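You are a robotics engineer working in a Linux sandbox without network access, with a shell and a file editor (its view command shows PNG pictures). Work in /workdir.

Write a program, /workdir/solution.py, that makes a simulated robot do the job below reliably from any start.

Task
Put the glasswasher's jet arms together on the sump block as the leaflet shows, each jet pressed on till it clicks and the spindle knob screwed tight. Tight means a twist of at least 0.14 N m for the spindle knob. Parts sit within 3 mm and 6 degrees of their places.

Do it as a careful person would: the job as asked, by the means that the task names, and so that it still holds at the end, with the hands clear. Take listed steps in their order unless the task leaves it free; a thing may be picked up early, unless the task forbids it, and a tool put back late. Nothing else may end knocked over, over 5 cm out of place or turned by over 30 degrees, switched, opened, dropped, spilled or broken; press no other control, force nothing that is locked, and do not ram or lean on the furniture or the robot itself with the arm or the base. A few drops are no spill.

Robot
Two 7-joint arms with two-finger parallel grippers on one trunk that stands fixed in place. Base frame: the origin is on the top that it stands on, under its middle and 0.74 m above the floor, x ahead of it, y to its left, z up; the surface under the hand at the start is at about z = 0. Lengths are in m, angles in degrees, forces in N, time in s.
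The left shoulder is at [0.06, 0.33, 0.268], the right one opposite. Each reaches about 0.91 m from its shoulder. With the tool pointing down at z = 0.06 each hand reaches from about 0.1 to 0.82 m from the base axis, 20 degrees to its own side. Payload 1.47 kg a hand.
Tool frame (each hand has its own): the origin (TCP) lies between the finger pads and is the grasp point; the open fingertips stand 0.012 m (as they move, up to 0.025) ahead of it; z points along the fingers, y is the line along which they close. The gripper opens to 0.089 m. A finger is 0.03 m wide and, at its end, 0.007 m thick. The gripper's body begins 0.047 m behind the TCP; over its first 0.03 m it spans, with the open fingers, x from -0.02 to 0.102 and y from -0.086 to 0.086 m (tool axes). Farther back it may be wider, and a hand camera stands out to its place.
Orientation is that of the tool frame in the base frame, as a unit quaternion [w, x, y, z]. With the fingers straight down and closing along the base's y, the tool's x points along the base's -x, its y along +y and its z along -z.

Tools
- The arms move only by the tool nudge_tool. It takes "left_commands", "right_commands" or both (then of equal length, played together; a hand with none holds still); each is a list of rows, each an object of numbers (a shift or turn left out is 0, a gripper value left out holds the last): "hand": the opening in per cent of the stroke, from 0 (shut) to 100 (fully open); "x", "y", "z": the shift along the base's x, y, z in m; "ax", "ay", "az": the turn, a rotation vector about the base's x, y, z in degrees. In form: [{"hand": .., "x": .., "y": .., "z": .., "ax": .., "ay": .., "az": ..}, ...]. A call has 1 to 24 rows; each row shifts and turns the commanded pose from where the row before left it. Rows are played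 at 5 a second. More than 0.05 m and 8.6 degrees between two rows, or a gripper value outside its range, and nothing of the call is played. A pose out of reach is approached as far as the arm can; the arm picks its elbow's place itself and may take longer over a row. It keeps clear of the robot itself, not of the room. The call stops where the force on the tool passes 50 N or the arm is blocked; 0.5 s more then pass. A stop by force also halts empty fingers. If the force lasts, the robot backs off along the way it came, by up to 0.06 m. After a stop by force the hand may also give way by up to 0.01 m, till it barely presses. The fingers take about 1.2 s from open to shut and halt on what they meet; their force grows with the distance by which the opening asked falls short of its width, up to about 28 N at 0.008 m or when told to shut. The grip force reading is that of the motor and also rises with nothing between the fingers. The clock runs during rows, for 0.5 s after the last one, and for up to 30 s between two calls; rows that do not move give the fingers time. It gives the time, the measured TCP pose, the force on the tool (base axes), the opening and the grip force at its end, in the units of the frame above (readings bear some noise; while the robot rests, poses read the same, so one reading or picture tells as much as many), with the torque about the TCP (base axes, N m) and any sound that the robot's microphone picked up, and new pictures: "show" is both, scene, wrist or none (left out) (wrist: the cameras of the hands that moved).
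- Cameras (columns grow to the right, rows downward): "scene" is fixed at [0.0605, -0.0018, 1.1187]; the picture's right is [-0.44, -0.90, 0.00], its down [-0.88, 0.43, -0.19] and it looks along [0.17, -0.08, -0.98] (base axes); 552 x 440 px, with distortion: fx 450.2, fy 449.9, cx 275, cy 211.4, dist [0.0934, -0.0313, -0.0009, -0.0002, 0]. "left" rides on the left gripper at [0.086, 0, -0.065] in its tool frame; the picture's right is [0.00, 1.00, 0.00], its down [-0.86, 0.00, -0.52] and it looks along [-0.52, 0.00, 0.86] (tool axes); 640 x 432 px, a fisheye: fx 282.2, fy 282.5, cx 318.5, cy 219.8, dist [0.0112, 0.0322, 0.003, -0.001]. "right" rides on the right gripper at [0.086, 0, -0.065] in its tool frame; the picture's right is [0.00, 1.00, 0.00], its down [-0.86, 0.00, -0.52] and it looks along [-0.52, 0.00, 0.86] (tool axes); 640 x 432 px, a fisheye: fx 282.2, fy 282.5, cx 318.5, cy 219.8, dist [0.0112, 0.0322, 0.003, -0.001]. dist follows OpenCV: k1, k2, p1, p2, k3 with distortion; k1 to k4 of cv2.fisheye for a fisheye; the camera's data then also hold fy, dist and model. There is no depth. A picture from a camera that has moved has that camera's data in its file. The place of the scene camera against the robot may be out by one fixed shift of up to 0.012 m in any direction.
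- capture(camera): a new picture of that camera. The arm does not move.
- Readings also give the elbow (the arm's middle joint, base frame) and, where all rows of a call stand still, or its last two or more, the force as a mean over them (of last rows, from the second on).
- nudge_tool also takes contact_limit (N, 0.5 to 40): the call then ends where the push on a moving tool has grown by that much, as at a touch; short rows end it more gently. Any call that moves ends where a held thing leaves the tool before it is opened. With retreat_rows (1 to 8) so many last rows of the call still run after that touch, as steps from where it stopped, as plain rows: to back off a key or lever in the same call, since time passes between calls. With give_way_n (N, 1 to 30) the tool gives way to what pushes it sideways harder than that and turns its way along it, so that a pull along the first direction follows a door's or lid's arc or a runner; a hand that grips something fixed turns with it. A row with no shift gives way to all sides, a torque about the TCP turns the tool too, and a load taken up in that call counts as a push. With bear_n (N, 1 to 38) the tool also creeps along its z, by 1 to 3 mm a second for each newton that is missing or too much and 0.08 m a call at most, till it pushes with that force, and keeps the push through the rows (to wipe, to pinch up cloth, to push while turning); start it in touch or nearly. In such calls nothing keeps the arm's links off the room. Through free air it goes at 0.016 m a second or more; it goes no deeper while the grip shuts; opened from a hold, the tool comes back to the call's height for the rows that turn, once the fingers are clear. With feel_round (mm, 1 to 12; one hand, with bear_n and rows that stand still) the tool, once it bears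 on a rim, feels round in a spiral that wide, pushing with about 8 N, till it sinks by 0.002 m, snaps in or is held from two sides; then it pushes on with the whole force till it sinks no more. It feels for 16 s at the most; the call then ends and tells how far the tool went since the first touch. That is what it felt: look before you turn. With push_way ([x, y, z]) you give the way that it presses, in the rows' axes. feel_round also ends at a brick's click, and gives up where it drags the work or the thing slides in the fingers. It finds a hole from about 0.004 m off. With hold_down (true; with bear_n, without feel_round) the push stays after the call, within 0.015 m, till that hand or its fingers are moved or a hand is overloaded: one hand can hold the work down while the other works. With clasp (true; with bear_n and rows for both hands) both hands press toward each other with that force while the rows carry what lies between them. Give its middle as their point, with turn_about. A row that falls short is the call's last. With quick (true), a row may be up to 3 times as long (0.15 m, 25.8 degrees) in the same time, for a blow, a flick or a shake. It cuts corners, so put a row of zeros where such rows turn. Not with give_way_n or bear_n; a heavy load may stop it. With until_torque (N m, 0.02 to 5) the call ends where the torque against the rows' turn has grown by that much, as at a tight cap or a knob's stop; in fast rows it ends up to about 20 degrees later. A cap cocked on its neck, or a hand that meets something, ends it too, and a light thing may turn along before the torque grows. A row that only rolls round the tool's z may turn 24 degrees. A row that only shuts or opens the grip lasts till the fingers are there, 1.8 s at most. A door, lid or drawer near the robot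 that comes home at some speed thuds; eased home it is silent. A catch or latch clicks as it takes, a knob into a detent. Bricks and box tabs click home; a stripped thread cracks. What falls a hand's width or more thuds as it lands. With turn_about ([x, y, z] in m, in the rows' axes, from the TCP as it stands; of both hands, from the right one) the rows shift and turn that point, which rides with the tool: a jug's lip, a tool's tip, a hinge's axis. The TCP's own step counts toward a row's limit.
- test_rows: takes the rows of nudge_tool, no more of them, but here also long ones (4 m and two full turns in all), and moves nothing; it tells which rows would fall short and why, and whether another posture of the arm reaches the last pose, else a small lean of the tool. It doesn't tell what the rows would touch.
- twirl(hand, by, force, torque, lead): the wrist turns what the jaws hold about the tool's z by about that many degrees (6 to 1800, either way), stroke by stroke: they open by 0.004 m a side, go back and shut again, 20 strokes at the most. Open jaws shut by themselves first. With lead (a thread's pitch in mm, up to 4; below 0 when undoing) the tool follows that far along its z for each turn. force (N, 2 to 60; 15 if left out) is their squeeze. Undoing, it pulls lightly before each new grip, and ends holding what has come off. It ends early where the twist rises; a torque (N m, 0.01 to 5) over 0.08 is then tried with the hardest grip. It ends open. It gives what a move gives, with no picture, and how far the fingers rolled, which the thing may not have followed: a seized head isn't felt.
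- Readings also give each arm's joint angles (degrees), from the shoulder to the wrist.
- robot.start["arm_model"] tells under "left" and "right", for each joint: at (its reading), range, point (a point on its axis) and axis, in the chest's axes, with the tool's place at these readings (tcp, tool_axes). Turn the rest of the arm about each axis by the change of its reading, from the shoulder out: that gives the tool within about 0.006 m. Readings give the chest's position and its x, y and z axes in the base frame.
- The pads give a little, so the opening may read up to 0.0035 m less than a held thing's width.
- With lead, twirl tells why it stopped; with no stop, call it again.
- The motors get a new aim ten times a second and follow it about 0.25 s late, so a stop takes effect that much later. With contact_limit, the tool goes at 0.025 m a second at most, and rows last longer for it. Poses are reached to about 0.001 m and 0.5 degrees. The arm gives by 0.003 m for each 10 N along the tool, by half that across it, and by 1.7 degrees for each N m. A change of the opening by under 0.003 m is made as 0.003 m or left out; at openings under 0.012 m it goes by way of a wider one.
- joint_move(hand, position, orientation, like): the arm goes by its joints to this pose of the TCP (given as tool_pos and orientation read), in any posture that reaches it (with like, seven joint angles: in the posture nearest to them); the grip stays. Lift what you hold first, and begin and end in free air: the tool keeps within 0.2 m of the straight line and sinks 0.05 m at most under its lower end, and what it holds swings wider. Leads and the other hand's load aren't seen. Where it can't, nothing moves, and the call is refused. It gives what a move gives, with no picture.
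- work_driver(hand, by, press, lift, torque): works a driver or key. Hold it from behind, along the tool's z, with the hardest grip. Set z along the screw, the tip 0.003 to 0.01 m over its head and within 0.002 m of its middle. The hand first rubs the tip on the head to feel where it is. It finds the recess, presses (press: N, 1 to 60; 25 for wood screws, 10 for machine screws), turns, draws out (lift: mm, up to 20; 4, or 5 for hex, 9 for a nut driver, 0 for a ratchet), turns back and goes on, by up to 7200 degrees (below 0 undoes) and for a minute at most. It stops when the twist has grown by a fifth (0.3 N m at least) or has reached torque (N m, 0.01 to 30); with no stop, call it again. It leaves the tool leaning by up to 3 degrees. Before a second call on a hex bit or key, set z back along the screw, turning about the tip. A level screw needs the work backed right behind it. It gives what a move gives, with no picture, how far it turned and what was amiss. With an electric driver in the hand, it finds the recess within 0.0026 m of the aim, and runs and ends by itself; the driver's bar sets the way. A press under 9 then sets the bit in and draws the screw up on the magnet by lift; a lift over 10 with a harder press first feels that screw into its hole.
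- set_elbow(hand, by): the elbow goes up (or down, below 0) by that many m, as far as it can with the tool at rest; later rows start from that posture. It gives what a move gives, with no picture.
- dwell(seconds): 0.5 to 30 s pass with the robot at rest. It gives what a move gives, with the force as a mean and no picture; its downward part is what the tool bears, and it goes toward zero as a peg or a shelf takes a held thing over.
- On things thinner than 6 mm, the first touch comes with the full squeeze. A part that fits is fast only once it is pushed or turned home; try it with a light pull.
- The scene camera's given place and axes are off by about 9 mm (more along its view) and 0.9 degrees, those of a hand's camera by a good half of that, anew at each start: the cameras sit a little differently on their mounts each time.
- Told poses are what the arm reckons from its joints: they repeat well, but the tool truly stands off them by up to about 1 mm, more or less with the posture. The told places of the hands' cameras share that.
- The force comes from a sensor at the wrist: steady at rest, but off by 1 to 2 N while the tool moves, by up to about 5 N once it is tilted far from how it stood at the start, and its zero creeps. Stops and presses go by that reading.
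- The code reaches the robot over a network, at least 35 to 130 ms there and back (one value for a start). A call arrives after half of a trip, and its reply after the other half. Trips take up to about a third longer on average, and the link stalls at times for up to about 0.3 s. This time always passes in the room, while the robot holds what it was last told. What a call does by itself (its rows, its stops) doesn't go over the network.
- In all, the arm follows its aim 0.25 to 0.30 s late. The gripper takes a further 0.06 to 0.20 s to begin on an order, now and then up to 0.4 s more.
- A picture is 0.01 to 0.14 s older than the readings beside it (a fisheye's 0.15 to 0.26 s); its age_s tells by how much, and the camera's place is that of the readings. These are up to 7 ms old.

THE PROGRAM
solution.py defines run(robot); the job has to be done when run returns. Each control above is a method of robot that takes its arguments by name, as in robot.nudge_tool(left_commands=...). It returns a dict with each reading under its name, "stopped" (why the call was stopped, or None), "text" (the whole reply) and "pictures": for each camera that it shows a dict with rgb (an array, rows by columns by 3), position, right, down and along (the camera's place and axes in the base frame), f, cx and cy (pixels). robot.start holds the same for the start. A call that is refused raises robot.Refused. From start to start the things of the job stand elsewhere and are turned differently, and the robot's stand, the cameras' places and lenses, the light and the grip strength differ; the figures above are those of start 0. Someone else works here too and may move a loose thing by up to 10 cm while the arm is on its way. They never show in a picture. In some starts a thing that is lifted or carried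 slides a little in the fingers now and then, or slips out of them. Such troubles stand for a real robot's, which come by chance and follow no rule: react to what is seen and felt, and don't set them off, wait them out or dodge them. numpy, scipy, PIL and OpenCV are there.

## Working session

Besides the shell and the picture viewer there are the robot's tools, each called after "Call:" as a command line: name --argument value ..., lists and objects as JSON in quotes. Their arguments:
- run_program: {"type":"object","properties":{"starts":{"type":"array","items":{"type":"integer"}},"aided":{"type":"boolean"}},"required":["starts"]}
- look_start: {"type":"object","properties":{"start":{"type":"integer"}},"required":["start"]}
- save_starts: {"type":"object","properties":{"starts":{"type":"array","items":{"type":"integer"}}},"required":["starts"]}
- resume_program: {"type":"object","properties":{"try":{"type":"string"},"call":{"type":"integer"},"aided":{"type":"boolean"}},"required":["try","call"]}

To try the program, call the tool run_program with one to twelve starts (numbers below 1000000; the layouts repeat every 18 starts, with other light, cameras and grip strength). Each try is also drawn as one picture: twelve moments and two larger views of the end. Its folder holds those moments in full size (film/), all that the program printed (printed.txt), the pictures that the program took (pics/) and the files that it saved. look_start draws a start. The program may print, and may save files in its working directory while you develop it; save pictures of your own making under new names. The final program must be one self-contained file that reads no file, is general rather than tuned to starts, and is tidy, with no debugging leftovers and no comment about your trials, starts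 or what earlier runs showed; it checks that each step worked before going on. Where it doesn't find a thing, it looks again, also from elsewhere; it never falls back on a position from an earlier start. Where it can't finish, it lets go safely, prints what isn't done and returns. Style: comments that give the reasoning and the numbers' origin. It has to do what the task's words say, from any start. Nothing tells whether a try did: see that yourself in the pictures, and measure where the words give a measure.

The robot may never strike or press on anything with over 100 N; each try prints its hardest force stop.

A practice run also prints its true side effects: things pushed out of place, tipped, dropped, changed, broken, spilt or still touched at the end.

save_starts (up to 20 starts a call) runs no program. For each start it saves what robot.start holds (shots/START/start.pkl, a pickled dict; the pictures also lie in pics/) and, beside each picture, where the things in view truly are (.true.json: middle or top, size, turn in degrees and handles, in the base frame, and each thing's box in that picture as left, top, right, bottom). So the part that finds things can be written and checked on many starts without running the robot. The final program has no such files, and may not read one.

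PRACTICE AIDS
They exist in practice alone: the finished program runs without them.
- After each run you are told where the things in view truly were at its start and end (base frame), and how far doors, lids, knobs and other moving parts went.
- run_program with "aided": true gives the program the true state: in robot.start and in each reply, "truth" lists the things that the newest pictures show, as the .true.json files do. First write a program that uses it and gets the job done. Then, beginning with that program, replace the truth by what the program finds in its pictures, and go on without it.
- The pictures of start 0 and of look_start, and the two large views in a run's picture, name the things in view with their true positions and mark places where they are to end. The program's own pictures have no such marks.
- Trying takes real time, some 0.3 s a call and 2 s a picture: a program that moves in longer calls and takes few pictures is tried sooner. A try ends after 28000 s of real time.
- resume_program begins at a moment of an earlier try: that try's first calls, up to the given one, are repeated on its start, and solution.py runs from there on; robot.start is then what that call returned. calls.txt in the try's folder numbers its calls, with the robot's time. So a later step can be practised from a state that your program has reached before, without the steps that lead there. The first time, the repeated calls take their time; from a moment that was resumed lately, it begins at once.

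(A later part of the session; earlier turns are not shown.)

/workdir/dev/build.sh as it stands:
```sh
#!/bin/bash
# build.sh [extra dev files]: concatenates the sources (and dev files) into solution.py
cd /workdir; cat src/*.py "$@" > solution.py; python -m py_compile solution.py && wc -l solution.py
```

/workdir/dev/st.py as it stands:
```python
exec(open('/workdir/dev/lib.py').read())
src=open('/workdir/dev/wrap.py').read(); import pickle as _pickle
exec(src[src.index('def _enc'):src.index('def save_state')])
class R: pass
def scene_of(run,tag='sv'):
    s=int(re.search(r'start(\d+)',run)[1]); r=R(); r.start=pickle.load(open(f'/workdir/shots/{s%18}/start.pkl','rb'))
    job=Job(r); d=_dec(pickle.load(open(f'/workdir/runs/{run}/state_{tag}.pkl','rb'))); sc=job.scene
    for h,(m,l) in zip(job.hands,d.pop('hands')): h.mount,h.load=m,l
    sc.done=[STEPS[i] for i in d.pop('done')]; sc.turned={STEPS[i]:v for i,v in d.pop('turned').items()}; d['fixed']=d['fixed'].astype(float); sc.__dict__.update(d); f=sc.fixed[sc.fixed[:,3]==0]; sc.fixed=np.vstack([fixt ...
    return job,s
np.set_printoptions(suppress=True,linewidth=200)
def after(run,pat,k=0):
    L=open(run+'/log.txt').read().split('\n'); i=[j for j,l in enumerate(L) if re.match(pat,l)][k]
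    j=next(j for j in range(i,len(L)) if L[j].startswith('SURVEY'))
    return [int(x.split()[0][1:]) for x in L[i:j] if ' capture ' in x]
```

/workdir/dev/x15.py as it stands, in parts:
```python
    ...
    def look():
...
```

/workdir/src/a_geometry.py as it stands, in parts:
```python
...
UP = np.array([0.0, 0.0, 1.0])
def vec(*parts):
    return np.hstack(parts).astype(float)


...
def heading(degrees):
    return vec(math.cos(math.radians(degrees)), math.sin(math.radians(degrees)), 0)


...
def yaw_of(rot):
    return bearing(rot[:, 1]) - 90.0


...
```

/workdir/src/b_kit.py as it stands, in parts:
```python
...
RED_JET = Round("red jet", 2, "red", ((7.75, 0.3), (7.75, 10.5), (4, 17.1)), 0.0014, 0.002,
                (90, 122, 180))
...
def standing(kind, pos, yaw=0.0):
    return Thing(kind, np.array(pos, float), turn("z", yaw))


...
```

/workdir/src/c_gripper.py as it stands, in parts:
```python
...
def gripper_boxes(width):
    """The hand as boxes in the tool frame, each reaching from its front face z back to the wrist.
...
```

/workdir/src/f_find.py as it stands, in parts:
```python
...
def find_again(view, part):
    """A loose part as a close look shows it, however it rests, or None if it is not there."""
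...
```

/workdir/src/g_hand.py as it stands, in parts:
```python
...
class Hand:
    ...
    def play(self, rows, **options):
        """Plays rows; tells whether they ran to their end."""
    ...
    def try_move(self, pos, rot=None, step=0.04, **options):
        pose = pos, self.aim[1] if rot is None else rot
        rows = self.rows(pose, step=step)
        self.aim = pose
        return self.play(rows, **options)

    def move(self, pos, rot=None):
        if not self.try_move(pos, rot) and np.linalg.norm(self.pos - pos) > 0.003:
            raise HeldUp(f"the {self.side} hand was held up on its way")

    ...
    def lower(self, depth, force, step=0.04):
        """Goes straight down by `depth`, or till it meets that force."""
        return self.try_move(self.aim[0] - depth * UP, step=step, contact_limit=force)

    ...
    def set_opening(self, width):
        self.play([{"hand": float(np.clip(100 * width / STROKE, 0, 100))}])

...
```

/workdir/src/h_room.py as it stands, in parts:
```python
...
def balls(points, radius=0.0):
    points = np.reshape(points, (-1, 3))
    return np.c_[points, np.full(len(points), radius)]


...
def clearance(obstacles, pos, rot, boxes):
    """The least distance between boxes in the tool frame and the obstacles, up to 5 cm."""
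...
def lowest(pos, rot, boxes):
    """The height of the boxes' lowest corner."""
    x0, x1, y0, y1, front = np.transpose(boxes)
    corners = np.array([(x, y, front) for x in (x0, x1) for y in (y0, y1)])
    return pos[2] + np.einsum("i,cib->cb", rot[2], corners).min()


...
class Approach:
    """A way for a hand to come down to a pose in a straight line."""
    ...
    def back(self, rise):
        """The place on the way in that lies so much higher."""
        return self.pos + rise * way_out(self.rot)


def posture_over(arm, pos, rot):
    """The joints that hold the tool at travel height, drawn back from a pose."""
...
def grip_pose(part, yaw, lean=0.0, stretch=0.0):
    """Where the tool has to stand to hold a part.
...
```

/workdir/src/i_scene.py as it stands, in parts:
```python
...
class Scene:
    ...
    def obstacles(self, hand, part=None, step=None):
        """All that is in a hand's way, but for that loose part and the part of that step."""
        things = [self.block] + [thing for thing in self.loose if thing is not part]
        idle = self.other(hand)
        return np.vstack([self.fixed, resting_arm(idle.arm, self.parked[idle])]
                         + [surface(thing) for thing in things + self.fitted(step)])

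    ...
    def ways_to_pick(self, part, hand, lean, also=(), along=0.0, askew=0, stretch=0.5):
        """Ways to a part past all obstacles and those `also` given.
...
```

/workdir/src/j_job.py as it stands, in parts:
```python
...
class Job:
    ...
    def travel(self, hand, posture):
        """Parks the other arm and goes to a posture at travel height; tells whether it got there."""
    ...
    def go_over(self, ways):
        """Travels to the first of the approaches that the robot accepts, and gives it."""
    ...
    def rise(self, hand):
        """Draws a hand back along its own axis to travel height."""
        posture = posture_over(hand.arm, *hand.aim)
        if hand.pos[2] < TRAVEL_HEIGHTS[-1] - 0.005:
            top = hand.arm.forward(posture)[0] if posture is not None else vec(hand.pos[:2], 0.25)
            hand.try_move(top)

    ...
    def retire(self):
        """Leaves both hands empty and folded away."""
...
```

```bash
cd /workdir; cat dev/wrap.py; cat dev/blob.py; ls dev; cat dev/t_dry.py
```

```text
# ---- development wrapper: logs calls, keeps pictures with their poses
import sys as _sys, pickle as _pickle, time as _time, traceback as _tb
class _Proxy:
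    def __init__(s, robot):
        s._r = robot; s.start = robot.start; s.Refused = robot.Refused; s.n = 0; s.last = robot.start; s.shots = 0; s.truth = None
    def __getattr__(s, name):
        f = getattr(s._r, name)
        def call(**kw):
            s.n += 1
            h = kw.get('hand') or kw.get('camera') or ('left' if 'left_commands' in kw else 'right')
            short = {k: v for k, v in kw.items() if not k.endswith('commands') and k not in ('hand', 'orientation', 'camera', 'like')}
            if 'position' in short: short['position'] = np.round(short['position'], 3).tolist()
            rows = kw.get(h + '_commands')
            if rows is not None:
                tot = {k: round(sum(r.get(k, 0) for r in rows) * (1000 if len(k) == 1 else 1), 1) for k in ('x', 'y', 'z', 'ax', 'ay', 'az')}
                short['rows'] = '%d %s' % (len(rows), ' '.join('%s%+g' % kv for kv in tot.items() if kv[1])) + ''.join(' hand=%.0f' % r['hand'] for r in rows if 'hand' in r)
            try: r = f(**kw)
            except s.Refused as e:
                print('  #%d %s %s %s REFUSED %s' % (s.n, name, h, short, e)); raise
            if name == 'capture':
                d = {k: v for k, v in s.last.items() if k not in ('pictures', 'arm_model')}; d['pictures'] = r['pictures']; d['truth'] = s.truth = r.get('truth')
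                _pickle.dump(d, open('snap_%03d_%s.pkl' % (s.n, h), 'wb')); print('  #%d capture %s' % (s.n, h))
            elif name == 'test_rows':
                if 'fall short' in r['text']: print('  #%d test_rows %s %s: %s' % (s.n, h, short, r['text'][:300]))
            else:
                s.last = r
                extra = {k: v for k, v in r.items() if not k.startswith(('left_', 'right_', 'chest', 'left joints', 'right joints', 'stopped', 'head')) and k not in ('text', 'pictures', 'time_s', 'stopped', 'truth', 'taken')}
                print('  #%d %s %s %s -> %s F%s T%s w%.1f g%.0f t%.0f %s %s' % (s.n, name.split('_')[0], h[0], short, np.round(np.array(r[h + '_tool_pos']) * 1000, 1).tolist(), r[h + '_contact_force'], np.round(r[h + '_torque'], 2).tolist(), r[h + '_width'] * 1000, r[h + '_grasp_force'], r['time_s'], (r['stopped'] or '').split('; the commanded')[0].replace('the force on the tool changed by as much as was asked', 'TOUCH').replace('stopped in row', 'row').replace(' (left hand)', '').replace(' (right hand)', ''), extra or ''))
                if VERBOSE and (name in ('twirl',) or 'feel_round' in kw or 'bear_n' in kw): print('     TEXT', [l for l in r['text'].split('\n') if not l.startswith(('head', 'left_', 'right_', 'chest', 'time_s', 'left joints', 'right joints'))])
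            _sys.stdout.flush()
            return r
        return call
VERBOSE = False
_inner = run
def run(robot):
    np.set_printoptions(suppress=True, linewidth=200)
    out = _sys.stdout; _sys.stdout = open('log.txt', 'w'); t0 = _time.process_time()
    try: _inner(_Proxy(robot))
    except SystemError: pass
    except Exception:
        _tb.print_exc(file=_sys.stdout); print('CRASH', _tb.format_exc()[-250:], file=out)
    print('cpu %.0f' % (_time.process_time() - t0)); _sys.stdout.flush(); _sys.stdout = out


def _enc(t):
    if isinstance(t, Thing): return ('THING', getattr(t.kind, 'name', t.kind), t.pos, t.rot)
    if isinstance(t, (Round, JetArm)): return ('KIND', t.name)
    if isinstance(t, (list, tuple)): return type(t)(_enc(x) for x in t)
    if isinstance(t, dict): return {k: _enc(v) for k, v in t.items()}
    return t
def _dec(t):
    K = {k.name: k for k in ROUND_KINDS + (WASH_ARM, RINSE_ARM)}
    if isinstance(t, tuple) and len(t) == 4 and isinstance(t[0], str) and t[0] == 'THING': return Thing(K.get(t[1], t[1]), t[2], t[3])
    if isinstance(t, tuple) and len(t) == 3 and isinstance(t[0], str): return Thing(K.get(t[0], t[0]), t[1], t[2])
    if isinstance(t, tuple) and len(t) == 2 and isinstance(t[0], str) and t[0] == 'KIND': return K[t[1]]
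    if isinstance(t, (list, tuple)): return type(t)(_dec(x) for x in t)
    if isinstance(t, dict): return {k: _dec(v) for k, v in t.items()}
    return t
def save_state(job, tag):
    d = dict(job.__dict__); d.pop('robot', None); d['hands'] = [(h.mount, h.load) for h in job.hands]
    _pickle.dump(_enc(d), open('state_%s.pkl' % tag, 'wb')); print('STATE', tag, 'after call', job.hands[0].robot.n)
def load_state(job, blob):
    d = _dec(_pickle.loads(blob))
    for h, (m, l) in zip(job.hands, d.pop('hands')):
        h.mount, h.load = m, l; print('mount', h.side, np.round(m * ([1e3] * 3 + [57.3] * 3), 2))
    job.__dict__.update(d)
# blob.py RUN TAG: writes dev/_blob.py with that state and the arm model; prints the call to resume from
import sys,pickle,re
run,tag=sys.argv[1:3]; s=int(re.search(r'start(\d+)',run)[1])
st=pickle.load(open(f'/workdir/shots/{s%18}/start.pkl','rb'))
open('/workdir/dev/_blob.py','w').write('BLOB = %r\nARM_MODEL = %r\n'%(open(f'/workdir/runs/{run}/state_{tag}.pkl','rb').read(),st['arm_model']))
log=open(f'/workdir/runs/{run}/log.txt').read(); t=float(re.search(r'STATE %s after call \d+ time ([\d.]+)'%tag,log)[1])
calls=[c.split() for c in open(f'/workdir/runs/{run}/calls.txt').read().strip().split('\n')]
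print('resume at',[c for c in calls if abs(float(c[1])-t)<0.35])
_blob.py
_stop.py
arms.py
ba.pkl
ba.py
base.py
blob.py
build.sh
cam.py
case.sh
dr.sh
drops.py
e1.py
e2.py
e3.py
e4.py
ed.py
end.py
fing.py
hovers.py
kin.py
lg.sh
lib.py
loads.py
met.py
met2.py
met3.py
mounts.pkl
presses.py
replay.py
seg.sh
slides.py
st.py
t.py
t_again.py
t_arm.py
t_black.py
t_black2.py
t_c.py
t_c2.py
t_c3.py
t_c9a.py
t_c9b.py
t_c9c.py
t_c9d.py
t_c9e.py
t_c9f.py
t_c9g.py
t_drops.py
t_dry.py
t_fa.py
t_face.py
t_map.py
t_nat.py
t_nip.py
t_plan.py
t_riv.py
t_seated.py
t_slide.py
t_sq.py
t_survey.py
t_sv.py
t_tmp.py
t_yaw.py
tr.sh
wrap.py
wrap2.py
x1.py
x10.py
x11.py
x12.py
x13.py
x14.py
x15.py
x2.py
x3.py
x4.py
x5.py
x6.py
x7.py
x8.py
x9.py
exec(open('/workdir/dev/st.py').read())
# dry run of the planner: the hands are teleported
def teleport(job,out):
    sc=job.scene
    for h in job.hands:
        def swing(j,h=h):
            h.joints=j; h.pos,h.rot=h.arm.forward(j)[:2]; h.aim=h.pos,h.rot; h.n+=1; return True
        h.n=0; h.swing=swing; h.set_opening=lambda w,h=h:setattr(h,'width',w); h.reaches=lambda *a:True
    def pick(part,w):
        h=w.hand; h.width=2*part.kind.radius; yaw=yaw_of(w.rot)
        if not part.fallen: part.rot=turn('z',yaw)
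        h.load=part.seen_from(w.pos,w.rot); sc.loose.remove(part)
        h.lean=l=round(lean_of(w.rot)); out.append('%s%s%s%s'%(part.kind.name[:2],h.side[0].upper(),l or '','t' if w.opening-h.width<0.01 else '')); return True
    def set_down(h,lean,holds):
        w=job.go_over(sc.ways_to_set_down(h,lean,holds))
        if not w: raise Trouble('no place')
        p=settled(Thing(h.load.kind,w.pos+w.rot@h.load.pos,w.rot@h.load.rot)); sc.loose.append(p); h.load=None; out.append('>(%.2f,%.2f,l%d,t%d)'%(*p.pos[:2],lean,p.tilt))
    job.pick,job.set_down=pick,set_down
def dry(run):
    job,s=scene_of(run); sc=job.scene; out=[]; t0=time.time(); teleport(job,out)
    for st in STEPS:
        try:
            job.clear_ahead(st)
            h=job.fetch(st); w=job.go_over(sc.ways_to_seat(st,h,h.load))
            if not w: raise Trouble('noseat')
            if st.arm:
                a=round(abs(wrap(yaw_of(w.rot)-sc.seat(st).yaw,180)))
                if a: out[-1]+='@%d'%a
            top=h.pos[2]
            if top<0.28: out[-1]+='^%.2f'%top
        except Trouble as e: out.append('!!%d:%s'%(STEPS.index(st),e))
        for h in job.hands: h.load=None
        sc.done.append(st)
        if st.arm:
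            w=next(sc.ways_to_tamp(st),None); l=round(lean_of(sc.tilt(st).T@w.rot)) if w else 99
            if l: out[-1]+='[T%d]'%l
    print(s%18,' '.join(out),'| swings',[h.n for h in job.hands],'t=%.0f'%(time.time()-t0),flush=True)
if sys.argv[0].endswith('t_dry.py'):
    for run in sys.argv[1:]: dry(run.split('/')[-1])
```

```bash
cd /workdir; python dev/blob.py 050_start150 2; cat > dev/x16.py <<'E'

def run(robot):
    import json
    job = Job(robot); sc = job.scene; res = []
    base = sc.hands[1].arm.shoulder * (1, 1, 0); out = heading(45)
    sc.loose = []
    for hand in job.hands:
        for lean in (0, 15, 22, 28, 33, -22, -35, -45, -55, -60):
            for dy in range(-90, 91, 15):
                yaw = (-135 if lean >= 0 else 45) + dy
                part = standing(RED_JET, base + 0.15 * out)
                pos, rot = grip_pose(part, yaw, lean, 0)
                post_ = posture_over(hand.arm, pos + 0.03 * out, rot)
                if post_ is None: print('NOPOSE', hand.side, lean, dy); continue
                if not job.travel(hand, post_): print('NOTRAVEL', hand.side, lean, dy); continue
                if abs(hand.width - 0.0215) > 0.002: hand.set_opening(0.0215)
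                rows = hand.rows((pos, rot), step=1)[:1]
                rows = [dict(zip('xyz', (pos - hand.aim[0]).tolist()))] + [dict(zip('xyz', (-0.003 * out).tolist()))] * 23
                t = robot._r.test_rows(**{hand.side + '_commands': rows})['text']
                print('RES', hand.side, lean, dy, t[:330].replace('\n', ' '))
    job.retire()
E
dev/build.sh dev/_blob.py dev/x16.py dev/wrap.py dev/wrap2.py
```

```text
resume at [['159', '209.0', 's', 'nudge_tool']]
2383 solution.py
```

Call:
resume_program --try "050_start150" --call 159 --aided true

```text
start 150: the program ran to its end; ended at 436 s after 293 calls; force stops 0; side effects: none; picture: runs/051_start150/film.png
truly, at the start (base frame, m): filter middle [0.53, -0.538, 0.025], turned -137.0 degrees; overflow pipe middle [0.217, -0.581, 0.026], turned -107.0 degrees; slip ring middle [0.277, 0.034, 0.005], turned 43.0 degrees; slip ring middle [0.212, 0.154, 0.005], turned 19.0 degrees; wash arm middle [0.42, 0.312, 0.014], turned 79.0 degrees; spacer middle [0.303, -0.378, 0.011], turned 36.0 degrees; rinse arm middle [0.336, 0.248, 0.011], turned -91.0 degrees; blue jet middle [0.443, -0.188, 0.009], turned -161.0 degrees; blue jet middle [0.45, 0.056, 0.009], turned -10.0 degrees; blue jet middle [0.229, -0.027, 0.009], turned -7.0 degrees; blue jet middle [0.174, -0.07, 0.009], turned -142.0 degrees; blue jet middle [0.442, -0.059, 0.009], turned 135.0 degrees; blue jet middle [0.159, 0.065, 0.009], turned 164.0 degrees; red jet middle [0.431, -0.348, 0.009], turned -77.0 degrees; red jet middle [0.125, -0.266, 0.009], turned -145.0 degrees; spindle knob middle [0.522, -0.438, 0.008], turned 125.0 degrees
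truly, at the end (base frame, m): filter middle [0.325, -0.285, 0.033], turned -60.0 degrees; overflow pipe middle [0.326, -0.15, 0.034], turned -107.0 degrees; slip ring middle [0.325, -0.218, 0.071], turned 6.0 degrees; slip ring middle [0.212, 0.154, 0.005], turned 19.0 degrees; wash arm middle [0.42, 0.312, 0.014], turned 79.0 degrees; spacer middle [0.303, -0.378, 0.011], turned 36.0 degrees; rinse arm middle [0.336, 0.248, 0.011], turned -91.0 degrees; blue jet middle [0.443, -0.188, 0.009], turned -161.0 degrees; blue jet middle [0.45, 0.056, 0.009], turned -10.0 degrees; blue jet middle [0.229, -0.027, 0.009], turned -7.0 degrees; blue jet middle [0.174, -0.07, 0.009], turned -142.0 degrees; blue jet middle [0.442, -0.059, 0.009], turned 135.0 degrees; blue jet middle [0.159, 0.065, 0.009], turned 164.0 degrees; red jet middle [0.431, -0.348, 0.009], turned -77.0 degrees; red jet middle [0.125, -0.266, 0.009], turned -145.0 degrees; spindle knob middle [0.522, -0.438, 0.008], turned 125.0 degrees
```

```bash
cd /workdir; grep -c NOPOSE runs/051_start150/log.txt; grep -c NOTRAVEL runs/051_start150/log.txt; grep "^RES" runs/051_start150/log.txt | head -3 | cut -c1-400;  python - <<'E'
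import re
for l in open('/workdir/runs/051_start150/log.txt'):
    if l.startswith('RES'):
        p=l.split(); m=re.search(r'\(row (\d+): ([^;]*); short by ([\d.]+) m and ([\d.]+) degrees; (\w+ \w+)',l)
        if m: print(p[1],p[2],p[3],'limit',150-3*(int(m[1])-2),m[2][-16:],m[3],m[5])
        else: print(p[1],p[2],p[3],'all ok' if 'fall short' not in l else l[:200])
E
```

```text
79
42
RES left 15 -75 left hand would fall short: row 1, 2, 3, 4, 5, 6, 7, 8, 9, 10, 11, 12, 13, 14, 15, 16, 17, 18, 19, 20, 21, 22, 23, 24 (row 1: the arm would meet the other arm; short by 0.072 m and 0.0 degrees; no clear posture reaches the last pose from here)
RES left 15 -60 left hand would fall short: row 6, 7, 8, 9, 10, 11, 12, 13, 14, 15, 16, 17, 18, 19, 20, 21, 22, 23, 24 (row 6: the arm would meet the other arm; short by 0.006 m and 0.0 degrees; no clear posture reaches the last pose from here)
RES left 15 -45 left hand would fall short: row 10, 11, 12, 13, 14, 15, 16, 17, 18, 19, 20, 21, 22, 23, 24 (row 10: the arm would meet the other arm; short by 0.006 m and 0.0 degrees; no clear posture reaches the last pose from here)
left 15 -75 limit 153 et the other arm 0.072 no clear
left 15 -60 limit 138 et the other arm 0.006 no clear
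left 15 -45 limit 126 et the other arm 0.006 no clear
left 15 -30 limit 117 et the other arm 0.006 no clear
left 15 -15 limit 111 et the other arm 0.006 no clear
left 15 0 limit 111 et the other arm 0.005 no clear
left 15 15 limit 111 et the other arm 0.006 no clear
left 15 30 limit 111 et the other arm 0.004 no clear
left 22 -75 limit 132 et the other arm 0.006 no clear
left 22 -60 limit 123 et the other arm 0.005 no clear
left 22 -45 limit 105 et the other arm 0.006 no clear
left 22 -30 limit 99 the robot's body 0.004 no clear
left 22 -15 limit 96 the robot's body 0.004 no clear
left 22 0 limit 90 the robot's body 0.006 no clear
left 22 15 limit 90 the robot's body 0.006 no clear
left 22 30 limit 96 the robot's body 0.004 no clear
left 22 45 limit 99 the robot's body 0.004 no clear
left 28 -60 limit 114 et the other arm 0.005 no clear
left 28 -45 limit 99 et the other arm 0.005 no clear
left 28 -30 limit 99 the robot's body 0.004 no clear
left 28 -15 limit 96 the robot's body 0.004 no clear
left 28 0 limit 93 the robot's body 0.003 no clear
left 28 15 limit 90 the robot's body 0.006 no clear
left 28 30 limit 96 the robot's body 0.004 no clear
left 28 45 limit 99 the robot's body 0.004 no clear
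left 33 -60 limit 111 the robot's body 0.004 no clear
left 33 -45 limit 99 the robot's body 0.005 no clear
left 33 -30 limit 99 the robot's body 0.004 no clear
left 33 -15 limit 96 the robot's body 0.004 no clear
left 33 0 limit 93 the robot's body 0.004 no clear
left 33 15 limit 90 the robot's body 0.006 no clear
left 33 30 limit 96 the robot's body 0.004 no clear
left 33 45 limit 99 the robot's body 0.004 no clear
left -22 -75 limit 132 et the other arm 0.006 no clear
left -22 -60 limit 123 et the other arm 0.006 no clear
left -22 -45 limit 111 et the other arm 0.004 no clear
left -22 -30 limit 120 the robot's body 0.004 no clear
left -22 -15 limit 132 the robot's body 0.004 no clear
left -22 0 limit 132 the robot's body 0.006 no clear
left -22 15 limit 132 the robot's body 0.006 no clear
left -22 30 limit 129 the robot's body 0.004 no clear
left -22 45 limit 114 the robot's body 0.005 no clear
left -22 60 limit 111 the robot's body 0.004 no clear
left -35 -45 limit 99 the robot's body 0.005 no clear
left -35 -30 limit 102 the robot's body 0.004 no clear
left -35 -15 limit 105 the robot's body 0.004 no clear
left -35 0 limit 105 the robot's body 0.003 no clear
left -35 15 limit 105 the robot's body 0.004 no clear
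left -35 30 limit 105 the robot's body 0.004 no clear
left -35 45 limit 99 the robot's body 0.006 no clear
left -35 60 limit 99 the robot's body 0.005 no clear
left -45 -45 limit 99 the robot's body 0.003 no clear
left -45 -30 limit 96 the robot's body 0.005 no clear
left -45 -15 limit 93 the robot's body 0.005 no clear
left -45 0 limit 90 the robot's body 0.004 no clear
left -45 15 limit 90 the robot's body 0.003 no clear
left -45 30 limit 93 the robot's body 0.004 no clear
left -45 45 limit 96 the robot's body 0.004 no clear
left -55 -45 limit 96 the robot's body 0.005 no clear
left -55 -30 limit 93 the robot's body 0.006 no clear
left -55 -15 limit 90 the robot's body 0.006 no clear
left -55 0 limit 87 the robot's body 0.005 no clear
left -55 15 limit 87 the robot's body 0.004 no clear
left -55 30 limit 90 the robot's body 0.005 no clear
left -60 -45 limit 96 the robot's body 0.004 no clear
left -60 -30 limit 93 the robot's body 0.006 no clear
left -60 -15 limit 90 the robot's body 0.005 no clear
left -60 0 limit 87 the robot's body 0.004 no clear
left -60 15 limit 87 the robot's body 0.003 no clear
left -60 30 limit 90 the robot's body 0.005 no clear
right 0 -90 limit 153 at the shoulder) 0.049 no clear
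right 0 -75 limit 153 at the shoulder) 0.049 no clear
right 0 -60 limit 153 at the shoulder) 0.049 no clear
right 0 -45 limit 153 at the shoulder) 0.049 no clear
right 0 -30 limit 153 at the shoulder) 0.049 no clear
right 0 -15 limit 153 at the shoulder) 0.049 no clear
right 0 0 limit 153 at the shoulder) 0.049 no clear
right 0 15 limit 153 at the shoulder) 0.049 no clear
right 0 30 limit 153 at the shoulder) 0.049 no clear
right 0 45 limit 153 at the shoulder) 0.049 no clear
right 0 60 limit 153 at the shoulder) 0.049 no clear
right 0 75 limit 153 at the shoulder) 0.049 no clear
right 0 90 limit 153 at the shoulder) 0.049 no clear
right 15 -90 limit 153 the robot's body 0.032 no clear
right 15 -75 limit 147 the robot's body 0.003 no clear
right 15 -60 limit 132 the robot's body 0.003 no clear
right 15 -45 limit 120 the robot's body 0.003 no clear
right 15 -30 limit 108 at the shoulder) 0.006 no clear
right 15 -15 limit 105 the robot's body 0.006 no clear
right 15 0 limit 102 at the shoulder) 0.006 no clear
right 15 15 limit 102 at the shoulder) 0.006 no clear
right 15 30 limit 108 at the shoulder) 0.006 no clear
right 15 45 limit 117 at the shoulder) 0.006 no clear
right 15 60 limit 129 at the shoulder) 0.006 no clear
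right 15 75 limit 144 the robot's body 0.006 no clear
right 15 90 limit 153 the robot's body 0.03 no clear
right 22 -90 limit 147 the robot's body 0.006 no clear
right 22 -75 limit 132 the robot's body 0.006 no clear
right 22 -60 limit 117 the robot's body 0.006 no clear
right 22 -45 limit 102 the robot's body 0.005 no clear
right 22 -30 limit 99 the robot's body 0.004 no clear
right 22 -15 limit 96 the robot's body 0.004 no clear
right 22 0 limit 93 the robot's body 0.003 no clear
right 22 15 limit 90 the robot's body 0.006 no clear
right 22 30 limit 96 the robot's body 0.004 no clear
right 22 45 limit 99 the robot's body 0.004 no clear
right 22 60 limit 102 the robot's body 0.006 no clear
right 28 -90 limit 141 the robot's body 0.004 no clear
right 28 -75 limit 129 the robot's body 0.006 no clear
right 28 -60 limit 114 the robot's body 0.006 no clear
right 28 -45 limit 99 the robot's body 0.006 no clear
right 28 -30 limit 99 the robot's body 0.005 no clear
right 28 -15 limit 96 the robot's body 0.005 no clear
right 28 0 limit 93 the robot's body 0.004 no clear
right 28 15 limit 93 the robot's body 0.004 no clear
right 28 30 limit 96 the robot's body 0.005 no clear
right 28 45 limit 99 the robot's body 0.005 no clear
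right 28 60 limit 99 the robot's body 0.006 no clear
right 33 -90 limit 138 the robot's body 0.006 no clear
right 33 -75 limit 129 the robot's body 0.004 no clear
right 33 -60 limit 111 the robot's body 0.005 no clear
right 33 -45 limit 99 the robot's body 0.006 no clear
right 33 -30 limit 99 the robot's body 0.005 no clear
right 33 -15 limit 96 the robot's body 0.005 no clear
right 33 0 limit 93 the robot's body 0.004 no clear
right 33 15 limit 93 the robot's body 0.004 no clear
right 33 30 limit 96 the robot's body 0.005 no clear
right 33 45 limit 99 the robot's body 0.005 no clear
right 33 60 limit 99 the robot's body 0.006 no clear
right -22 -90 limit 147 the robot's body 0.006 no clear
right -22 -75 limit 132 the robot's body 0.006 no clear
right -22 -60 limit 117 the robot's body 0.006 no clear
right -22 60 limit 120 at the shoulder) 0.005 no clear
right -35 -90 limit 138 the robot's body 0.006 no clear
right -35 -75 limit 129 the robot's body 0.004 no clear
right -45 -90 limit 138 the robot's body 0.004 no clear
right -45 -75 limit 120 the robot's body 0.004 no clear
right -55 -90 limit 132 the robot's body 0.006 no clear
right -60 -90 limit 129 the robot's body 0.006 no clear
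```

```bash
cd /workdir; dev/build.sh >/dev/null; cat > dev/t_base.py <<'E'
exec(open('/workdir/dev/st.py').read())
job,s=scene_of('050_start150','2'); sc=job.scene
base=sc.hands[1].arm.shoulder*(1,1,0); out=heading(45); print(base)
cyl=balls(base+np.outer(np.arange(0,0.3,0.002),UP),0.064)
def axisgap(pos,rot,boxes):
    res=[]
    for b in boxes:
        # horizontal distance of the box to the axis, with the height where it is least
        xs=np.linspace(b[0],b[1],9); ys=np.linspace(b[2],b[3],9); zs=np.linspace(b[4],max(b[4]-0.08,-0.2),17)
        P=pos+np.array(list(product(xs,ys,zs)))@rot.T; d=np.hypot(*(P[:,:2]-base[:2]).T); i=d.argmin(); res.append((d[i],P[i,2]))
    k=int(np.argmin([r[0] for r in res])); return k,res[k]
for l in open('/workdir/runs/051_start150/log.txt'):
    if l.startswith('RES'):
        p=l.split(); m=re.search(r'\(row (\d+): ([^;]*); short by ([\d.]+) m and ([\d.]+) degrees; (\w+ \w+)',l)
        if int(m[1])==1 or 'shoulder' in m[2]: continue
        lean,dy=int(p[2]),int(p[3]); d=0.150-0.003*(int(m[1])-2)-0.003+float(m[3]); d=0.150-0.003*(int(m[1])-1)+float(m[3])
        yaw=(-135 if lean>=0 else 45)+dy
        pos,rot=grip_pose(standing(RED_JET,base+d*out),yaw,lean,0)
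        k,(g,z)=axisgap(pos,rot,gripper_boxes(0.0215))
        h=sc.hands[p[1]=='right']
        print(p[1][0],lean,dy,'d %.0f'%(d*1e3),m[2][-4:],'box',k,'r %.1f z %.0f'%(g*1e3,z*1e3),'model %.1f'%(1e3*clearance(sc.obstacles(h,[q for q in sc.loose if q.pos[0]<0.14][0]),pos,rot,gripper_boxes(0.0215))))
E
python dev/t_base.py | awk '{printf "%s | ", $0; if (NR%2==0) print ""}'
```

```text
[ 0.0601 -0.3299  0.    ] | l 15 -60 d 141  arm box 11 r 86.4 z 123 model 13.4 | 
l 15 -45 d 129  arm box 11 r 84.0 z 123 model 11.1 | l 15 -30 d 120  arm box 13 r 77.8 z 121 model 4.8 | 
l 15 -15 d 114  arm box 13 r 74.4 z 121 model 1.5 | l 15 0 d 113  arm box 13 r 76.9 z 121 model 4.0 | 
l 15 15 d 114  arm box 13 r 74.4 z 121 model 1.5 | l 15 30 d 112  arm box 13 r 69.8 z 121 model -3.2 | 
l 22 -75 d 135  arm box 4 r 75.9 z 68 model 8.1 | l 22 -60 d 125  arm box 10 r 75.9 z 85 model 5.6 | 
l 22 -45 d 108  arm box 10 r 71.9 z 85 model 1.7 | l 22 -30 d 100 body box 13 r 68.4 z 126 model -4.3 | 
l 22 -15 d 97 body box 13 r 69.6 z 126 model -3.1 | l 22 0 d 93 body box 13 r 68.8 z 126 model -3.9 | 
l 22 15 d 93 body box 13 r 65.7 z 126 model -7.0 | l 22 30 d 97 body box 13 r 65.4 z 126 model -7.3 | 
l 22 45 d 100 body box 10 r 65.0 z 85 model -5.4 | l 28 -60 d 116  arm box 10 r 72.2 z 86 model 1.7 | 
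l 28 -45 d 101  arm box 1 r 70.0 z 27 model 1.5 | l 28 -30 d 100 body box 0 r 70.0 z 18 model 5.5 | 
l 28 -15 d 97 body box 0 r 69.6 z 18 model 5.7 | l 28 0 d 93 body box 5 r 69.4 z 18 model 5.4 | 
l 28 15 d 93 body box 5 r 65.7 z 18 model 1.7 | l 28 30 d 97 body box 5 r 67.0 z 18 model 2.6 | 
l 28 45 d 100 body box 6 r 69.0 z 27 model 0.6 | l 33 -60 d 112 body box 10 r 72.9 z 86 model 2.1 | 
l 33 -45 d 101 body box 1 r 70.2 z 29 model 6.3 | l 33 -30 d 100 body box 0 r 69.6 z 20 model 5.8 | 
l 33 -15 d 97 body box 0 r 69.2 z 20 model 5.4 | l 33 0 d 94 body box 5 r 69.9 z 20 model 6.1 | 
l 33 15 d 93 body box 5 r 65.2 z 20 model 1.4 | l 33 30 d 97 body box 5 r 66.6 z 20 model 2.8 | 
l 33 45 d 100 body box 6 r 69.3 z 29 model 5.3 | l -22 -75 d 135  arm box 9 r 75.9 z 68 model 8.1 | 
l -22 -60 d 126  arm box 10 r 76.9 z 85 model 6.5 | l -22 -45 d 112  arm box 12 r 62.3 z 128 model -10.6 | 
l -22 -30 d 121 body box 12 r 52.0 z 128 model -20.5 | l -22 -15 d 133 body box 12 r 55.0 z 128 model -17.6 | 
l -22 0 d 135 body box 12 r 58.7 z 128 model -13.9 | l -22 15 d 135 body box 12 r 57.0 z 128 model -15.6 | 
l -22 30 d 130 body box 12 r 60.1 z 128 model -12.4 | l -22 45 d 116 body box 12 r 65.3 z 128 model -7.5 | 
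l -22 60 d 112 body box 10 r 63.6 z 85 model -6.3 | l -35 -45 d 101 body box 12 r 58.1 z 143 model -14.5 | 
l -35 -30 d 103 body box 12 r 51.5 z 143 model -21.1 | l -35 -15 d 106 body box 12 r 52.4 z 143 model -20.2 | 
l -35 0 d 105 body box 12 r 54.0 z 143 model -18.6 | l -35 15 d 106 body box 12 r 52.4 z 143 model -20.2 | 
l -35 30 d 106 body box 12 r 54.4 z 143 model -18.2 | l -35 45 d 102 body box 12 r 59.0 z 143 model -13.6 | 
l -35 60 d 101 body box 10 r 65.1 z 86 model -5.2 | l -45 -45 d 99 body box 12 r 68.9 z 150 model -4.1 | 
l -45 -30 d 98 body box 12 r 67.0 z 150 model -6.0 | l -45 -15 d 95 body box 12 r 66.2 z 150 model -6.8 | 
l -45 0 d 91 body box 12 r 65.0 z 150 model -8.0 | l -45 15 d 90 body box 12 r 61.3 z 150 model -11.7 | 
l -45 30 d 94 body box 12 r 63.0 z 150 model -10.0 | l -45 45 d 97 body box 12 r 66.9 z 150 model -6.1 | 
l -55 -45 d 98 body box 5 r 73.1 z 29 model 9.1 | l -55 -30 d 96 body box 5 r 72.3 z 29 model 8.2 | 
l -55 -15 d 93 body box 5 r 72.6 z 29 model 8.6 | l -55 0 d 89 body box 0 r 72.3 z 29 model 8.3 | 
l -55 15 d 88 body box 0 r 67.7 z 29 model 3.7 | l -55 30 d 92 body box 0 r 68.3 z 29 model 4.3 | 
l -60 -45 d 97 body box 5 r 73.7 z 31 model 0.0 | l -60 -30 d 96 body box 5 r 74.3 z 31 model 2.7 | 
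l -60 -15 d 92 body box 5 r 73.9 z 31 model 2.6 | l -60 0 d 88 body box 0 r 73.6 z 31 model 9.6 | 
l -60 15 d 87 body box 0 r 69.0 z 31 model 5.0 | l -60 30 d 92 body box 0 r 70.4 z 31 model 6.4 | 
r 15 -75 d 147 body box 4 r 85.3 z 67 model 16.1 | r 15 -60 d 132 body box 11 r 77.5 z 123 model 4.6 | 
r 15 -45 d 120 body box 11 r 75.6 z 123 model 2.7 | r 15 -15 d 108 body box 13 r 68.5 z 121 model -4.5 | 
r 15 75 d 147 body box 9 r 85.3 z 67 model 16.1 | r 22 -90 d 150 body box 4 r 85.3 z 68 model 13.9 | 
r 22 -75 d 135 body box 4 r 75.9 z 68 model 8.1 | r 22 -60 d 120 body box 10 r 71.1 z 85 model 1.0 | 
r 22 -45 d 104 body box 10 r 68.4 z 85 model -1.7 | r 22 -30 d 100 body box 13 r 68.4 z 126 model -4.3 | 
r 22 -15 d 97 body box 13 r 69.6 z 126 model -3.1 | r 22 0 d 93 body box 13 r 68.8 z 126 model -3.9 | 
r 22 15 d 93 body box 13 r 65.7 z 126 model -7.0 | r 22 30 d 97 body box 13 r 65.4 z 126 model -7.3 | 
r 22 45 d 100 body box 10 r 65.0 z 85 model -5.4 | r 22 60 d 105 body box 10 r 57.0 z 85 model -12.5 | 
r 28 -90 d 142 body box 4 r 77.6 z 68 model 7.9 | r 28 -75 d 132 body box 4 r 75.4 z 68 model 3.4 | 
r 28 -60 d 117 body box 10 r 73.1 z 86 model 2.6 | r 28 -45 d 102 body box 1 r 71.0 z 27 model 2.3 | 
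r 28 -30 d 101 body box 0 r 71.0 z 18 model 6.5 | r 28 -15 d 98 body box 0 r 70.6 z 18 model 6.7 | 
r 28 0 d 94 body box 5 r 70.4 z 18 model 6.4 | r 28 15 d 94 body box 5 r 66.7 z 18 model 2.7 | 
r 28 30 d 98 body box 5 r 68.0 z 18 model 3.6 | r 28 45 d 101 body box 6 r 70.0 z 27 model 1.5 | 
r 28 60 d 102 body box 10 r 59.4 z 86 model -10.6 | r 33 -90 d 141 body box 4 r 77.1 z 68 model 6.2 | 
r 33 -75 d 130 body box 4 r 75.8 z 68 model 0.1 | r 33 -60 d 113 body box 10 r 73.8 z 86 model 1.7 | 
r 33 -45 d 102 body box 1 r 71.2 z 29 model 6.4 | r 33 -30 d 101 body box 0 r 70.6 z 20 model 6.8 | 
r 33 -15 d 98 body box 0 r 70.2 z 20 model 6.4 | r 33 0 d 94 body box 5 r 69.9 z 20 model 6.1 | 
r 33 15 d 94 body box 5 r 66.2 z 20 model 2.4 | r 33 30 d 98 body box 5 r 67.6 z 20 model 3.8 | 
r 33 45 d 101 body box 6 r 70.2 z 29 model 6.3 | r 33 60 d 102 body box 10 r 64.0 z 86 model -6.2 | 
r -22 -90 d 150 body box 9 r 85.3 z 68 model 13.9 | r -22 -75 d 135 body box 9 r 75.9 z 68 model 8.1 | 
r -22 -60 d 120 body box 10 r 71.1 z 85 model 1.0 | r -35 -90 d 141 body box 9 r 77.4 z 68 model 9.8 | 
r -35 -75 d 130 body box 9 r 76.7 z 68 model 9.6 | r -45 -90 d 139 body box 9 r 78.0 z 65 model 14.1 | 
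r -45 -75 d 121 body box 9 r 76.0 z 65 model 9.8 | r -55 -90 d 135 body box 9 r 78.2 z 60 model 12.3 | 
r -60 -90 d 132 body box 9 r 77.7 z 57 model 3.8 | 
```

```bash
cd /workdir; cat > dev/x16.py <<'E'

def run(robot):
    job = Job(robot); sc = job.scene; hand = job.hands[1]
    jet = [p for p in sc.loose if p.kind is RED_JET and p.pos[0] > 0.3][0]
    sc.loose.remove(jet)
    def truth():
        hand.look()
        t = [t for t in robot.truth if t['name'] == 'red jet' and t['centre'][0] > 0.3]
        return t[0] if t else None
    def at(spot, yaw, lean, stretch):
        pos, rot = grip_pose(standing(RED_JET, spot), yaw, lean, stretch)
        way = Approach(hand, pos, rot, posture_over(hand.arm, pos, rot), 0.0215)
        assert job.travel(hand, way.posture)
        hand.set_opening(0.0215); hand.move(way.back(0.068), rot)
        return way
    for lean, yaw in ((0, 135), (15, 135), (28, 135), (-55, -45)):
        way = at(vec(0.40, -0.43, 0), yaw, lean, 0)
        hand.move(way.pos + 0.004 * UP); hand.lower(0.012, 2.5, step=0.0005); hand.play([{}])
        print('TOUCH lean', lean, 'corner z %.1f' % (1e3 * lowest(hand.pos, hand.rot, gripper_boxes(hand.width)[:1])), 'F', hand.force)
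        hand.move(hand.pos + 0.02 * UP); job.rise(hand)
    for lean, yaw, stretch, drop, err in ((28, 160, 1, 1.5, 0), (28, 160, 1, 1.5, 2), (22, 160, 1, 1.5, 2), (-55, -20, 1, 1.5, 0), (-55, -20, 0.5, 1.5, 2), (28, 160, 1, 0, 0), (-55, -20, 1, 1.5, 2), (28, 160, 1, 1.5, 4), (28, 160, 1, 0, 2), (28, 160, 1, 0, 4)):
        way = at(jet.pos, yaw, lean, stretch)
        t = truth(); seen = find_again(hand.look(), jet)
        print('TRY', lean, stretch, drop, err, 'truth', t['centre'], t['tilt'], 'seen', (seen.pos * 1e3).round(1))
        if t['tilt'] > 10: break
        jet.pos = vec(t['centre'][:2], 0)
        pos, rot = grip_pose(jet, yaw, lean, stretch)
        way.pos = pos - drop / 1e3 * UP - err / 1e3 * heading(160)
        hand.move(way.back(0.02)); hand.try_move(way.pos, contact_limit=5)
        hand.set_opening(0); w = hand.width
        hand.move(way.pos + 0.02 * UP); hand.play([{}] * 3); t = truth()
        print('HELD w %.1f -> %.1f' % (w * 1e3, hand.width * 1e3), t['centre'], t['tilt'])
        hand.try_move(way.pos, contact_limit=3); hand.set_opening(0.025); job.rise(hand)
    job.retire()
E
dev/build.sh dev/_blob.py dev/x16.py dev/wrap.py dev/wrap2.py
```

```text
2396 solution.py
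```

Call:
resume_program --try "050_start150" --call 159 --aided true

```text
start 150: the program ran to its end; ended at 245 s after 24 calls; force stops 0; side effects: none; picture: runs/052_start150/film.png
truly, at the start (base frame, m): filter middle [0.53, -0.538, 0.025], turned -137.0 degrees; overflow pipe middle [0.217, -0.581, 0.026], turned -107.0 degrees; slip ring middle [0.277, 0.034, 0.005], turned 43.0 degrees; slip ring middle [0.212, 0.154, 0.005], turned 19.0 degrees; wash arm middle [0.42, 0.312, 0.014], turned 79.0 degrees; spacer middle [0.303, -0.378, 0.011], turned 36.0 degrees; rinse arm middle [0.336, 0.248, 0.011], turned -91.0 degrees; blue jet middle [0.443, -0.188, 0.009], turned -161.0 degrees; blue jet middle [0.45, 0.056, 0.009], turned -10.0 degrees; blue jet middle [0.229, -0.027, 0.009], turned -7.0 degrees; blue jet middle [0.174, -0.07, 0.009], turned -142.0 degrees; blue jet middle [0.442, -0.059, 0.009], turned 135.0 degrees; blue jet middle [0.159, 0.065, 0.009], turned 164.0 degrees; red jet middle [0.431, -0.348, 0.009], turned -77.0 degrees; red jet middle [0.125, -0.266, 0.009], turned -145.0 degrees; spindle knob middle [0.522, -0.438, 0.008], turned 125.0 degrees
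truly, at the end (base frame, m): filter middle [0.325, -0.285, 0.033], turned -60.0 degrees; overflow pipe middle [0.326, -0.15, 0.034], turned -107.0 degrees; slip ring middle [0.325, -0.218, 0.071], turned 6.0 degrees; slip ring middle [0.212, 0.154, 0.005], turned 19.0 degrees; wash arm middle [0.42, 0.312, 0.014], turned 79.0 degrees; spacer middle [0.303, -0.378, 0.011], turned 36.0 degrees; rinse arm middle [0.336, 0.248, 0.011], turned -91.0 degrees; blue jet middle [0.443, -0.188, 0.009], turned -161.0 degrees; blue jet middle [0.45, 0.056, 0.009], turned -10.0 degrees; blue jet middle [0.229, -0.027, 0.009], turned -7.0 degrees; blue jet middle [0.174, -0.07, 0.009], turned -142.0 degrees; blue jet middle [0.442, -0.059, 0.009], turned 135.0 degrees; blue jet middle [0.159, 0.065, 0.009], turned 164.0 degrees; red jet middle [0.431, -0.348, 0.009], turned -77.0 degrees; red jet middle [0.125, -0.266, 0.009], turned -145.0 degrees; spindle knob middle [0.522, -0.438, 0.008], turned 125.0 degrees
CRASH    ~~~~~~~~~~^^^^^^^^^^^^^^^^^^^^^^^^^^^^^^^^^^^^^^
  File "solution.py", line 1780, in swing
    if np.abs(hand.joints - posture).max() < 0.02:
              ~~~~~~~~~~~~^~~~~~~~~
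TypeError: unsupported operand type(s) for -: 'float' and 'NoneType'
```

```bash
cd /workdir; grep "^TOUCH\|^TRY\|^HELD\|Error\|Traceback" runs/052_start150/log.txt | cut -c1-200; tail -4 runs/052_start150/log.txt | cut -c1-200
```

```text
TOUCH lean 0 corner z 0.5 F [-0.2  0.   0.1]
TOUCH lean 15 corner z 0.1 F [-0.3  0.3  0.1]
TOUCH lean 28 corner z -0.2 F [ 0.   0.  -0.1]
Traceback (most recent call last):
TypeError: unsupported operand type(s) for -: 'float' and 'NoneType'
    if np.abs(hand.joints - posture).max() < 0.02:
              ~~~~~~~~~~~~^~~~~~~~~
TypeError: unsupported operand type(s) for -: 'float' and 'NoneType'
cpu 0
```

```bash
cd /workdir; cat > dev/x16.py <<'E'

def run(robot):
    job = Job(robot); sc = job.scene
    jet = [p for p in sc.loose if p.kind is RED_JET and p.pos[0] > 0.3][0]
    def truth():
        hand.look()
        t = [t for t in robot.truth if t['name'] == 'red jet' and t['centre'][0] > 0.3]
        return t[0] if t else None
    for lean, stretch, drop, err in ((28, 1, 1.5, 0), (28, 1, 1.5, 2), (22, 1, 1.5, 2), (-55, 1, 1.5, 0), (-55, 0.5, 1.5, 2), (28, 1, 0, 0), (-55, 1, 1.5, 2), (28, 1, 1.5, 4), (-55, 1, 0, 2), (28, 1, 0, 2), (28, 1, 0, 4)):
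        way = job.go_over(w for h in job.hands[::-1] for w in sc.ways_to_pick(jet, h, lean))
        if not way: print('NOWAY', lean); continue
        hand = way.hand; yaw = yaw_of(way.rot); hand.move(way.back(0.068), way.rot)
        t = truth(); seen = find_again(hand.look(), jet)
        print('TRY', hand.side, round(yaw), lean, stretch, drop, err, 'truth', t['centre'], t['tilt'], 'seen', (seen.pos * 1e3).round(1))
        if t['tilt'] > 10: break
        jet.pos = vec(t['centre'][:2], 0)
        pos, rot = grip_pose(jet, yaw, lean, stretch)
        way.pos = pos - drop / 1e3 * UP - err / 1e3 * heading(yaw) * np.sign(lean)
        hand.move(way.back(0.02)); hand.try_move(way.pos, contact_limit=5)
        hand.set_opening(0); w = hand.width
        hand.move(way.pos + 0.02 * UP); hand.play([{}] * 3); t = truth()
        print('HELD w %.1f -> %.1f' % (w * 1e3, hand.width * 1e3), t['centre'], t['tilt'])
        hand.try_move(way.pos, contact_limit=3); hand.set_opening(0.025); job.rise(hand)
    job.retire()
E
dev/build.sh dev/_blob.py dev/x16.py dev/wrap.py dev/wrap2.py
```

```text
2386 solution.py
```

Call:
resume_program --try "050_start150" --call 159 --aided true

```text
start 150: the program ran to its end; ended at 437 s after 205 calls; force stops 0; side effects: none; picture: runs/053_start150/film.png
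truly, at the start (base frame, m): filter middle [0.53, -0.538, 0.025], turned -137.0 degrees; overflow pipe middle [0.217, -0.581, 0.026], turned -107.0 degrees; slip ring middle [0.277, 0.034, 0.005], turned 43.0 degrees; slip ring middle [0.212, 0.154, 0.005], turned 19.0 degrees; wash arm middle [0.42, 0.312, 0.014], turned 79.0 degrees; spacer middle [0.303, -0.378, 0.011], turned 36.0 degrees; rinse arm middle [0.336, 0.248, 0.011], turned -91.0 degrees; blue jet middle [0.443, -0.188, 0.009], turned -161.0 degrees; blue jet middle [0.45, 0.056, 0.009], turned -10.0 degrees; blue jet middle [0.229, -0.027, 0.009], turned -7.0 degrees; blue jet middle [0.174, -0.07, 0.009], turned -142.0 degrees; blue jet middle [0.442, -0.059, 0.009], turned 135.0 degrees; blue jet middle [0.159, 0.065, 0.009], turned 164.0 degrees; red jet middle [0.431, -0.348, 0.009], turned -77.0 degrees; red jet middle [0.125, -0.266, 0.009], turned -145.0 degrees; spindle knob middle [0.522, -0.438, 0.008], turned 125.0 degrees
truly, at the end (base frame, m): filter middle [0.325, -0.285, 0.033], turned -60.0 degrees; overflow pipe middle [0.326, -0.15, 0.034], turned -107.0 degrees; slip ring middle [0.325, -0.218, 0.071], turned 6.0 degrees; slip ring middle [0.212, 0.154, 0.005], turned 19.0 degrees; wash arm middle [0.42, 0.312, 0.014], turned 79.0 degrees; spacer middle [0.303, -0.378, 0.011], turned 36.0 degrees; rinse arm middle [0.336, 0.248, 0.011], turned -91.0 degrees; blue jet middle [0.443, -0.188, 0.009], turned -161.0 degrees; blue jet middle [0.45, 0.056, 0.009], turned -10.0 degrees; blue jet middle [0.229, -0.027, 0.009], turned -7.0 degrees; blue jet middle [0.174, -0.07, 0.009], turned -142.0 degrees; blue jet middle [0.442, -0.059, 0.009], turned 135.0 degrees; blue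 jet middle [0.159, 0.065, 0.009], turned 164.0 degrees; red jet middle [0.43, -0.344, 0.009], turned -78.0 degrees; red jet middle [0.125, -0.266, 0.009], turned -145.0 degrees; spindle knob middle [0.522, -0.438, 0.008], turned 125.0 degrees
```

```bash
cd /workdir; grep "^TOUCH\|^TRY\|^HELD\|Error\|Traceback\|NOWAY" runs/053_start150/log.txt | cut -c1-200; tail -4 runs/053_start150/log.txt | cut -c1-200
```

```text
TRY right -210 28 1 1.5 0 truth [0.431, -0.348, 0.009] 0 seen [ 433.2 -349.3    0. ]
HELD w 16.0 -> 16.0 [0.431, -0.347, 0.029] 0
TRY right -210 28 1 1.5 2 truth [0.431, -0.347, 0.009] 0 seen [ 433.7 -349.1    0. ]
HELD w 16.0 -> 16.0 [0.432, -0.347, 0.028] 0
TRY right -200 22 1 1.5 2 truth [0.431, -0.347, 0.009] 0 seen [ 433.8 -347.9    0. ]
HELD w 16.0 -> 16.0 [0.432, -0.346, 0.029] 0
TRY left 70 -55 1 1.5 0 truth [0.432, -0.346, 0.009] 0 seen [ 432.4 -347.4    0. ]
HELD w 16.0 -> 16.0 [0.431, -0.346, 0.029] 0
TRY left 70 -55 0.5 1.5 2 truth [0.431, -0.346, 0.009] 0 seen [ 431.3 -347.     0. ]
HELD w 16.0 -> 16.0 [0.431, -0.345, 0.028] 0
TRY right -210 28 1 0 0 truth [0.431, -0.345, 0.009] 0 seen [ 433.3 -347.     0. ]
HELD w 16.0 -> 16.0 [0.431, -0.345, 0.029] 0
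TRY left 70 -55 1 1.5 2 truth [0.431, -0.345, 0.009] 0 seen [ 430.8 -345.6    0. ]
HELD w 16.0 -> 16.0 [0.431, -0.344, 0.028] 0
TRY right -210 28 1 1.5 4 truth [0.43, -0.344, 0.009] 0 seen [ 432.7 -346.     0. ]
HELD w 16.0 -> 16.0 [0.431, -0.345, 0.029] 0
TRY left 70 -55 1 0 2 truth [0.431, -0.344, 0.009] 0 seen [ 431.5 -345.3    0. ]
HELD w 15.5 -> 15.5 [0.43, -0.344, 0.029] 0
TRY right -210 28 1 0 2 truth [0.43, -0.344, 0.009] 0 seen [ 432.9 -345.8    0. ]
HELD w 16.0 -> 16.0 [0.431, -0.344, 0.029] 0
TRY right -210 28 1 0 4 truth [0.43, -0.344, 0.009] 0 seen [ 433.  -345.6    0. ]
HELD w 16.0 -> 16.0 [0.43, -0.344, 0.029] 0
  #203 nudge r {'rows': '1  hand=28'} -> [439.2, -349.5, 31.6] F[0.0, 0.0, 0.3] T[-0.03, 0.0, -0.01] w24.8 g0 t432  
  #204 nudge r {'rows': '8 x+111.6 y-64.5 z+257.9'} -> [551.0, -414.5, 289.9] F[-0.2, 0.0, -0.1] T[-0.01, -0.01, -0.02] w24.8 g0 t435  
  #205 joint r {'position': [0.174, -0.575, 0.33]} -> [173.8, -575.0, 329.7] F[0.0, -0.3, 0.1] T[0.04, 0.01, -0.01] w24.8 g0 t437  
cpu 5
```

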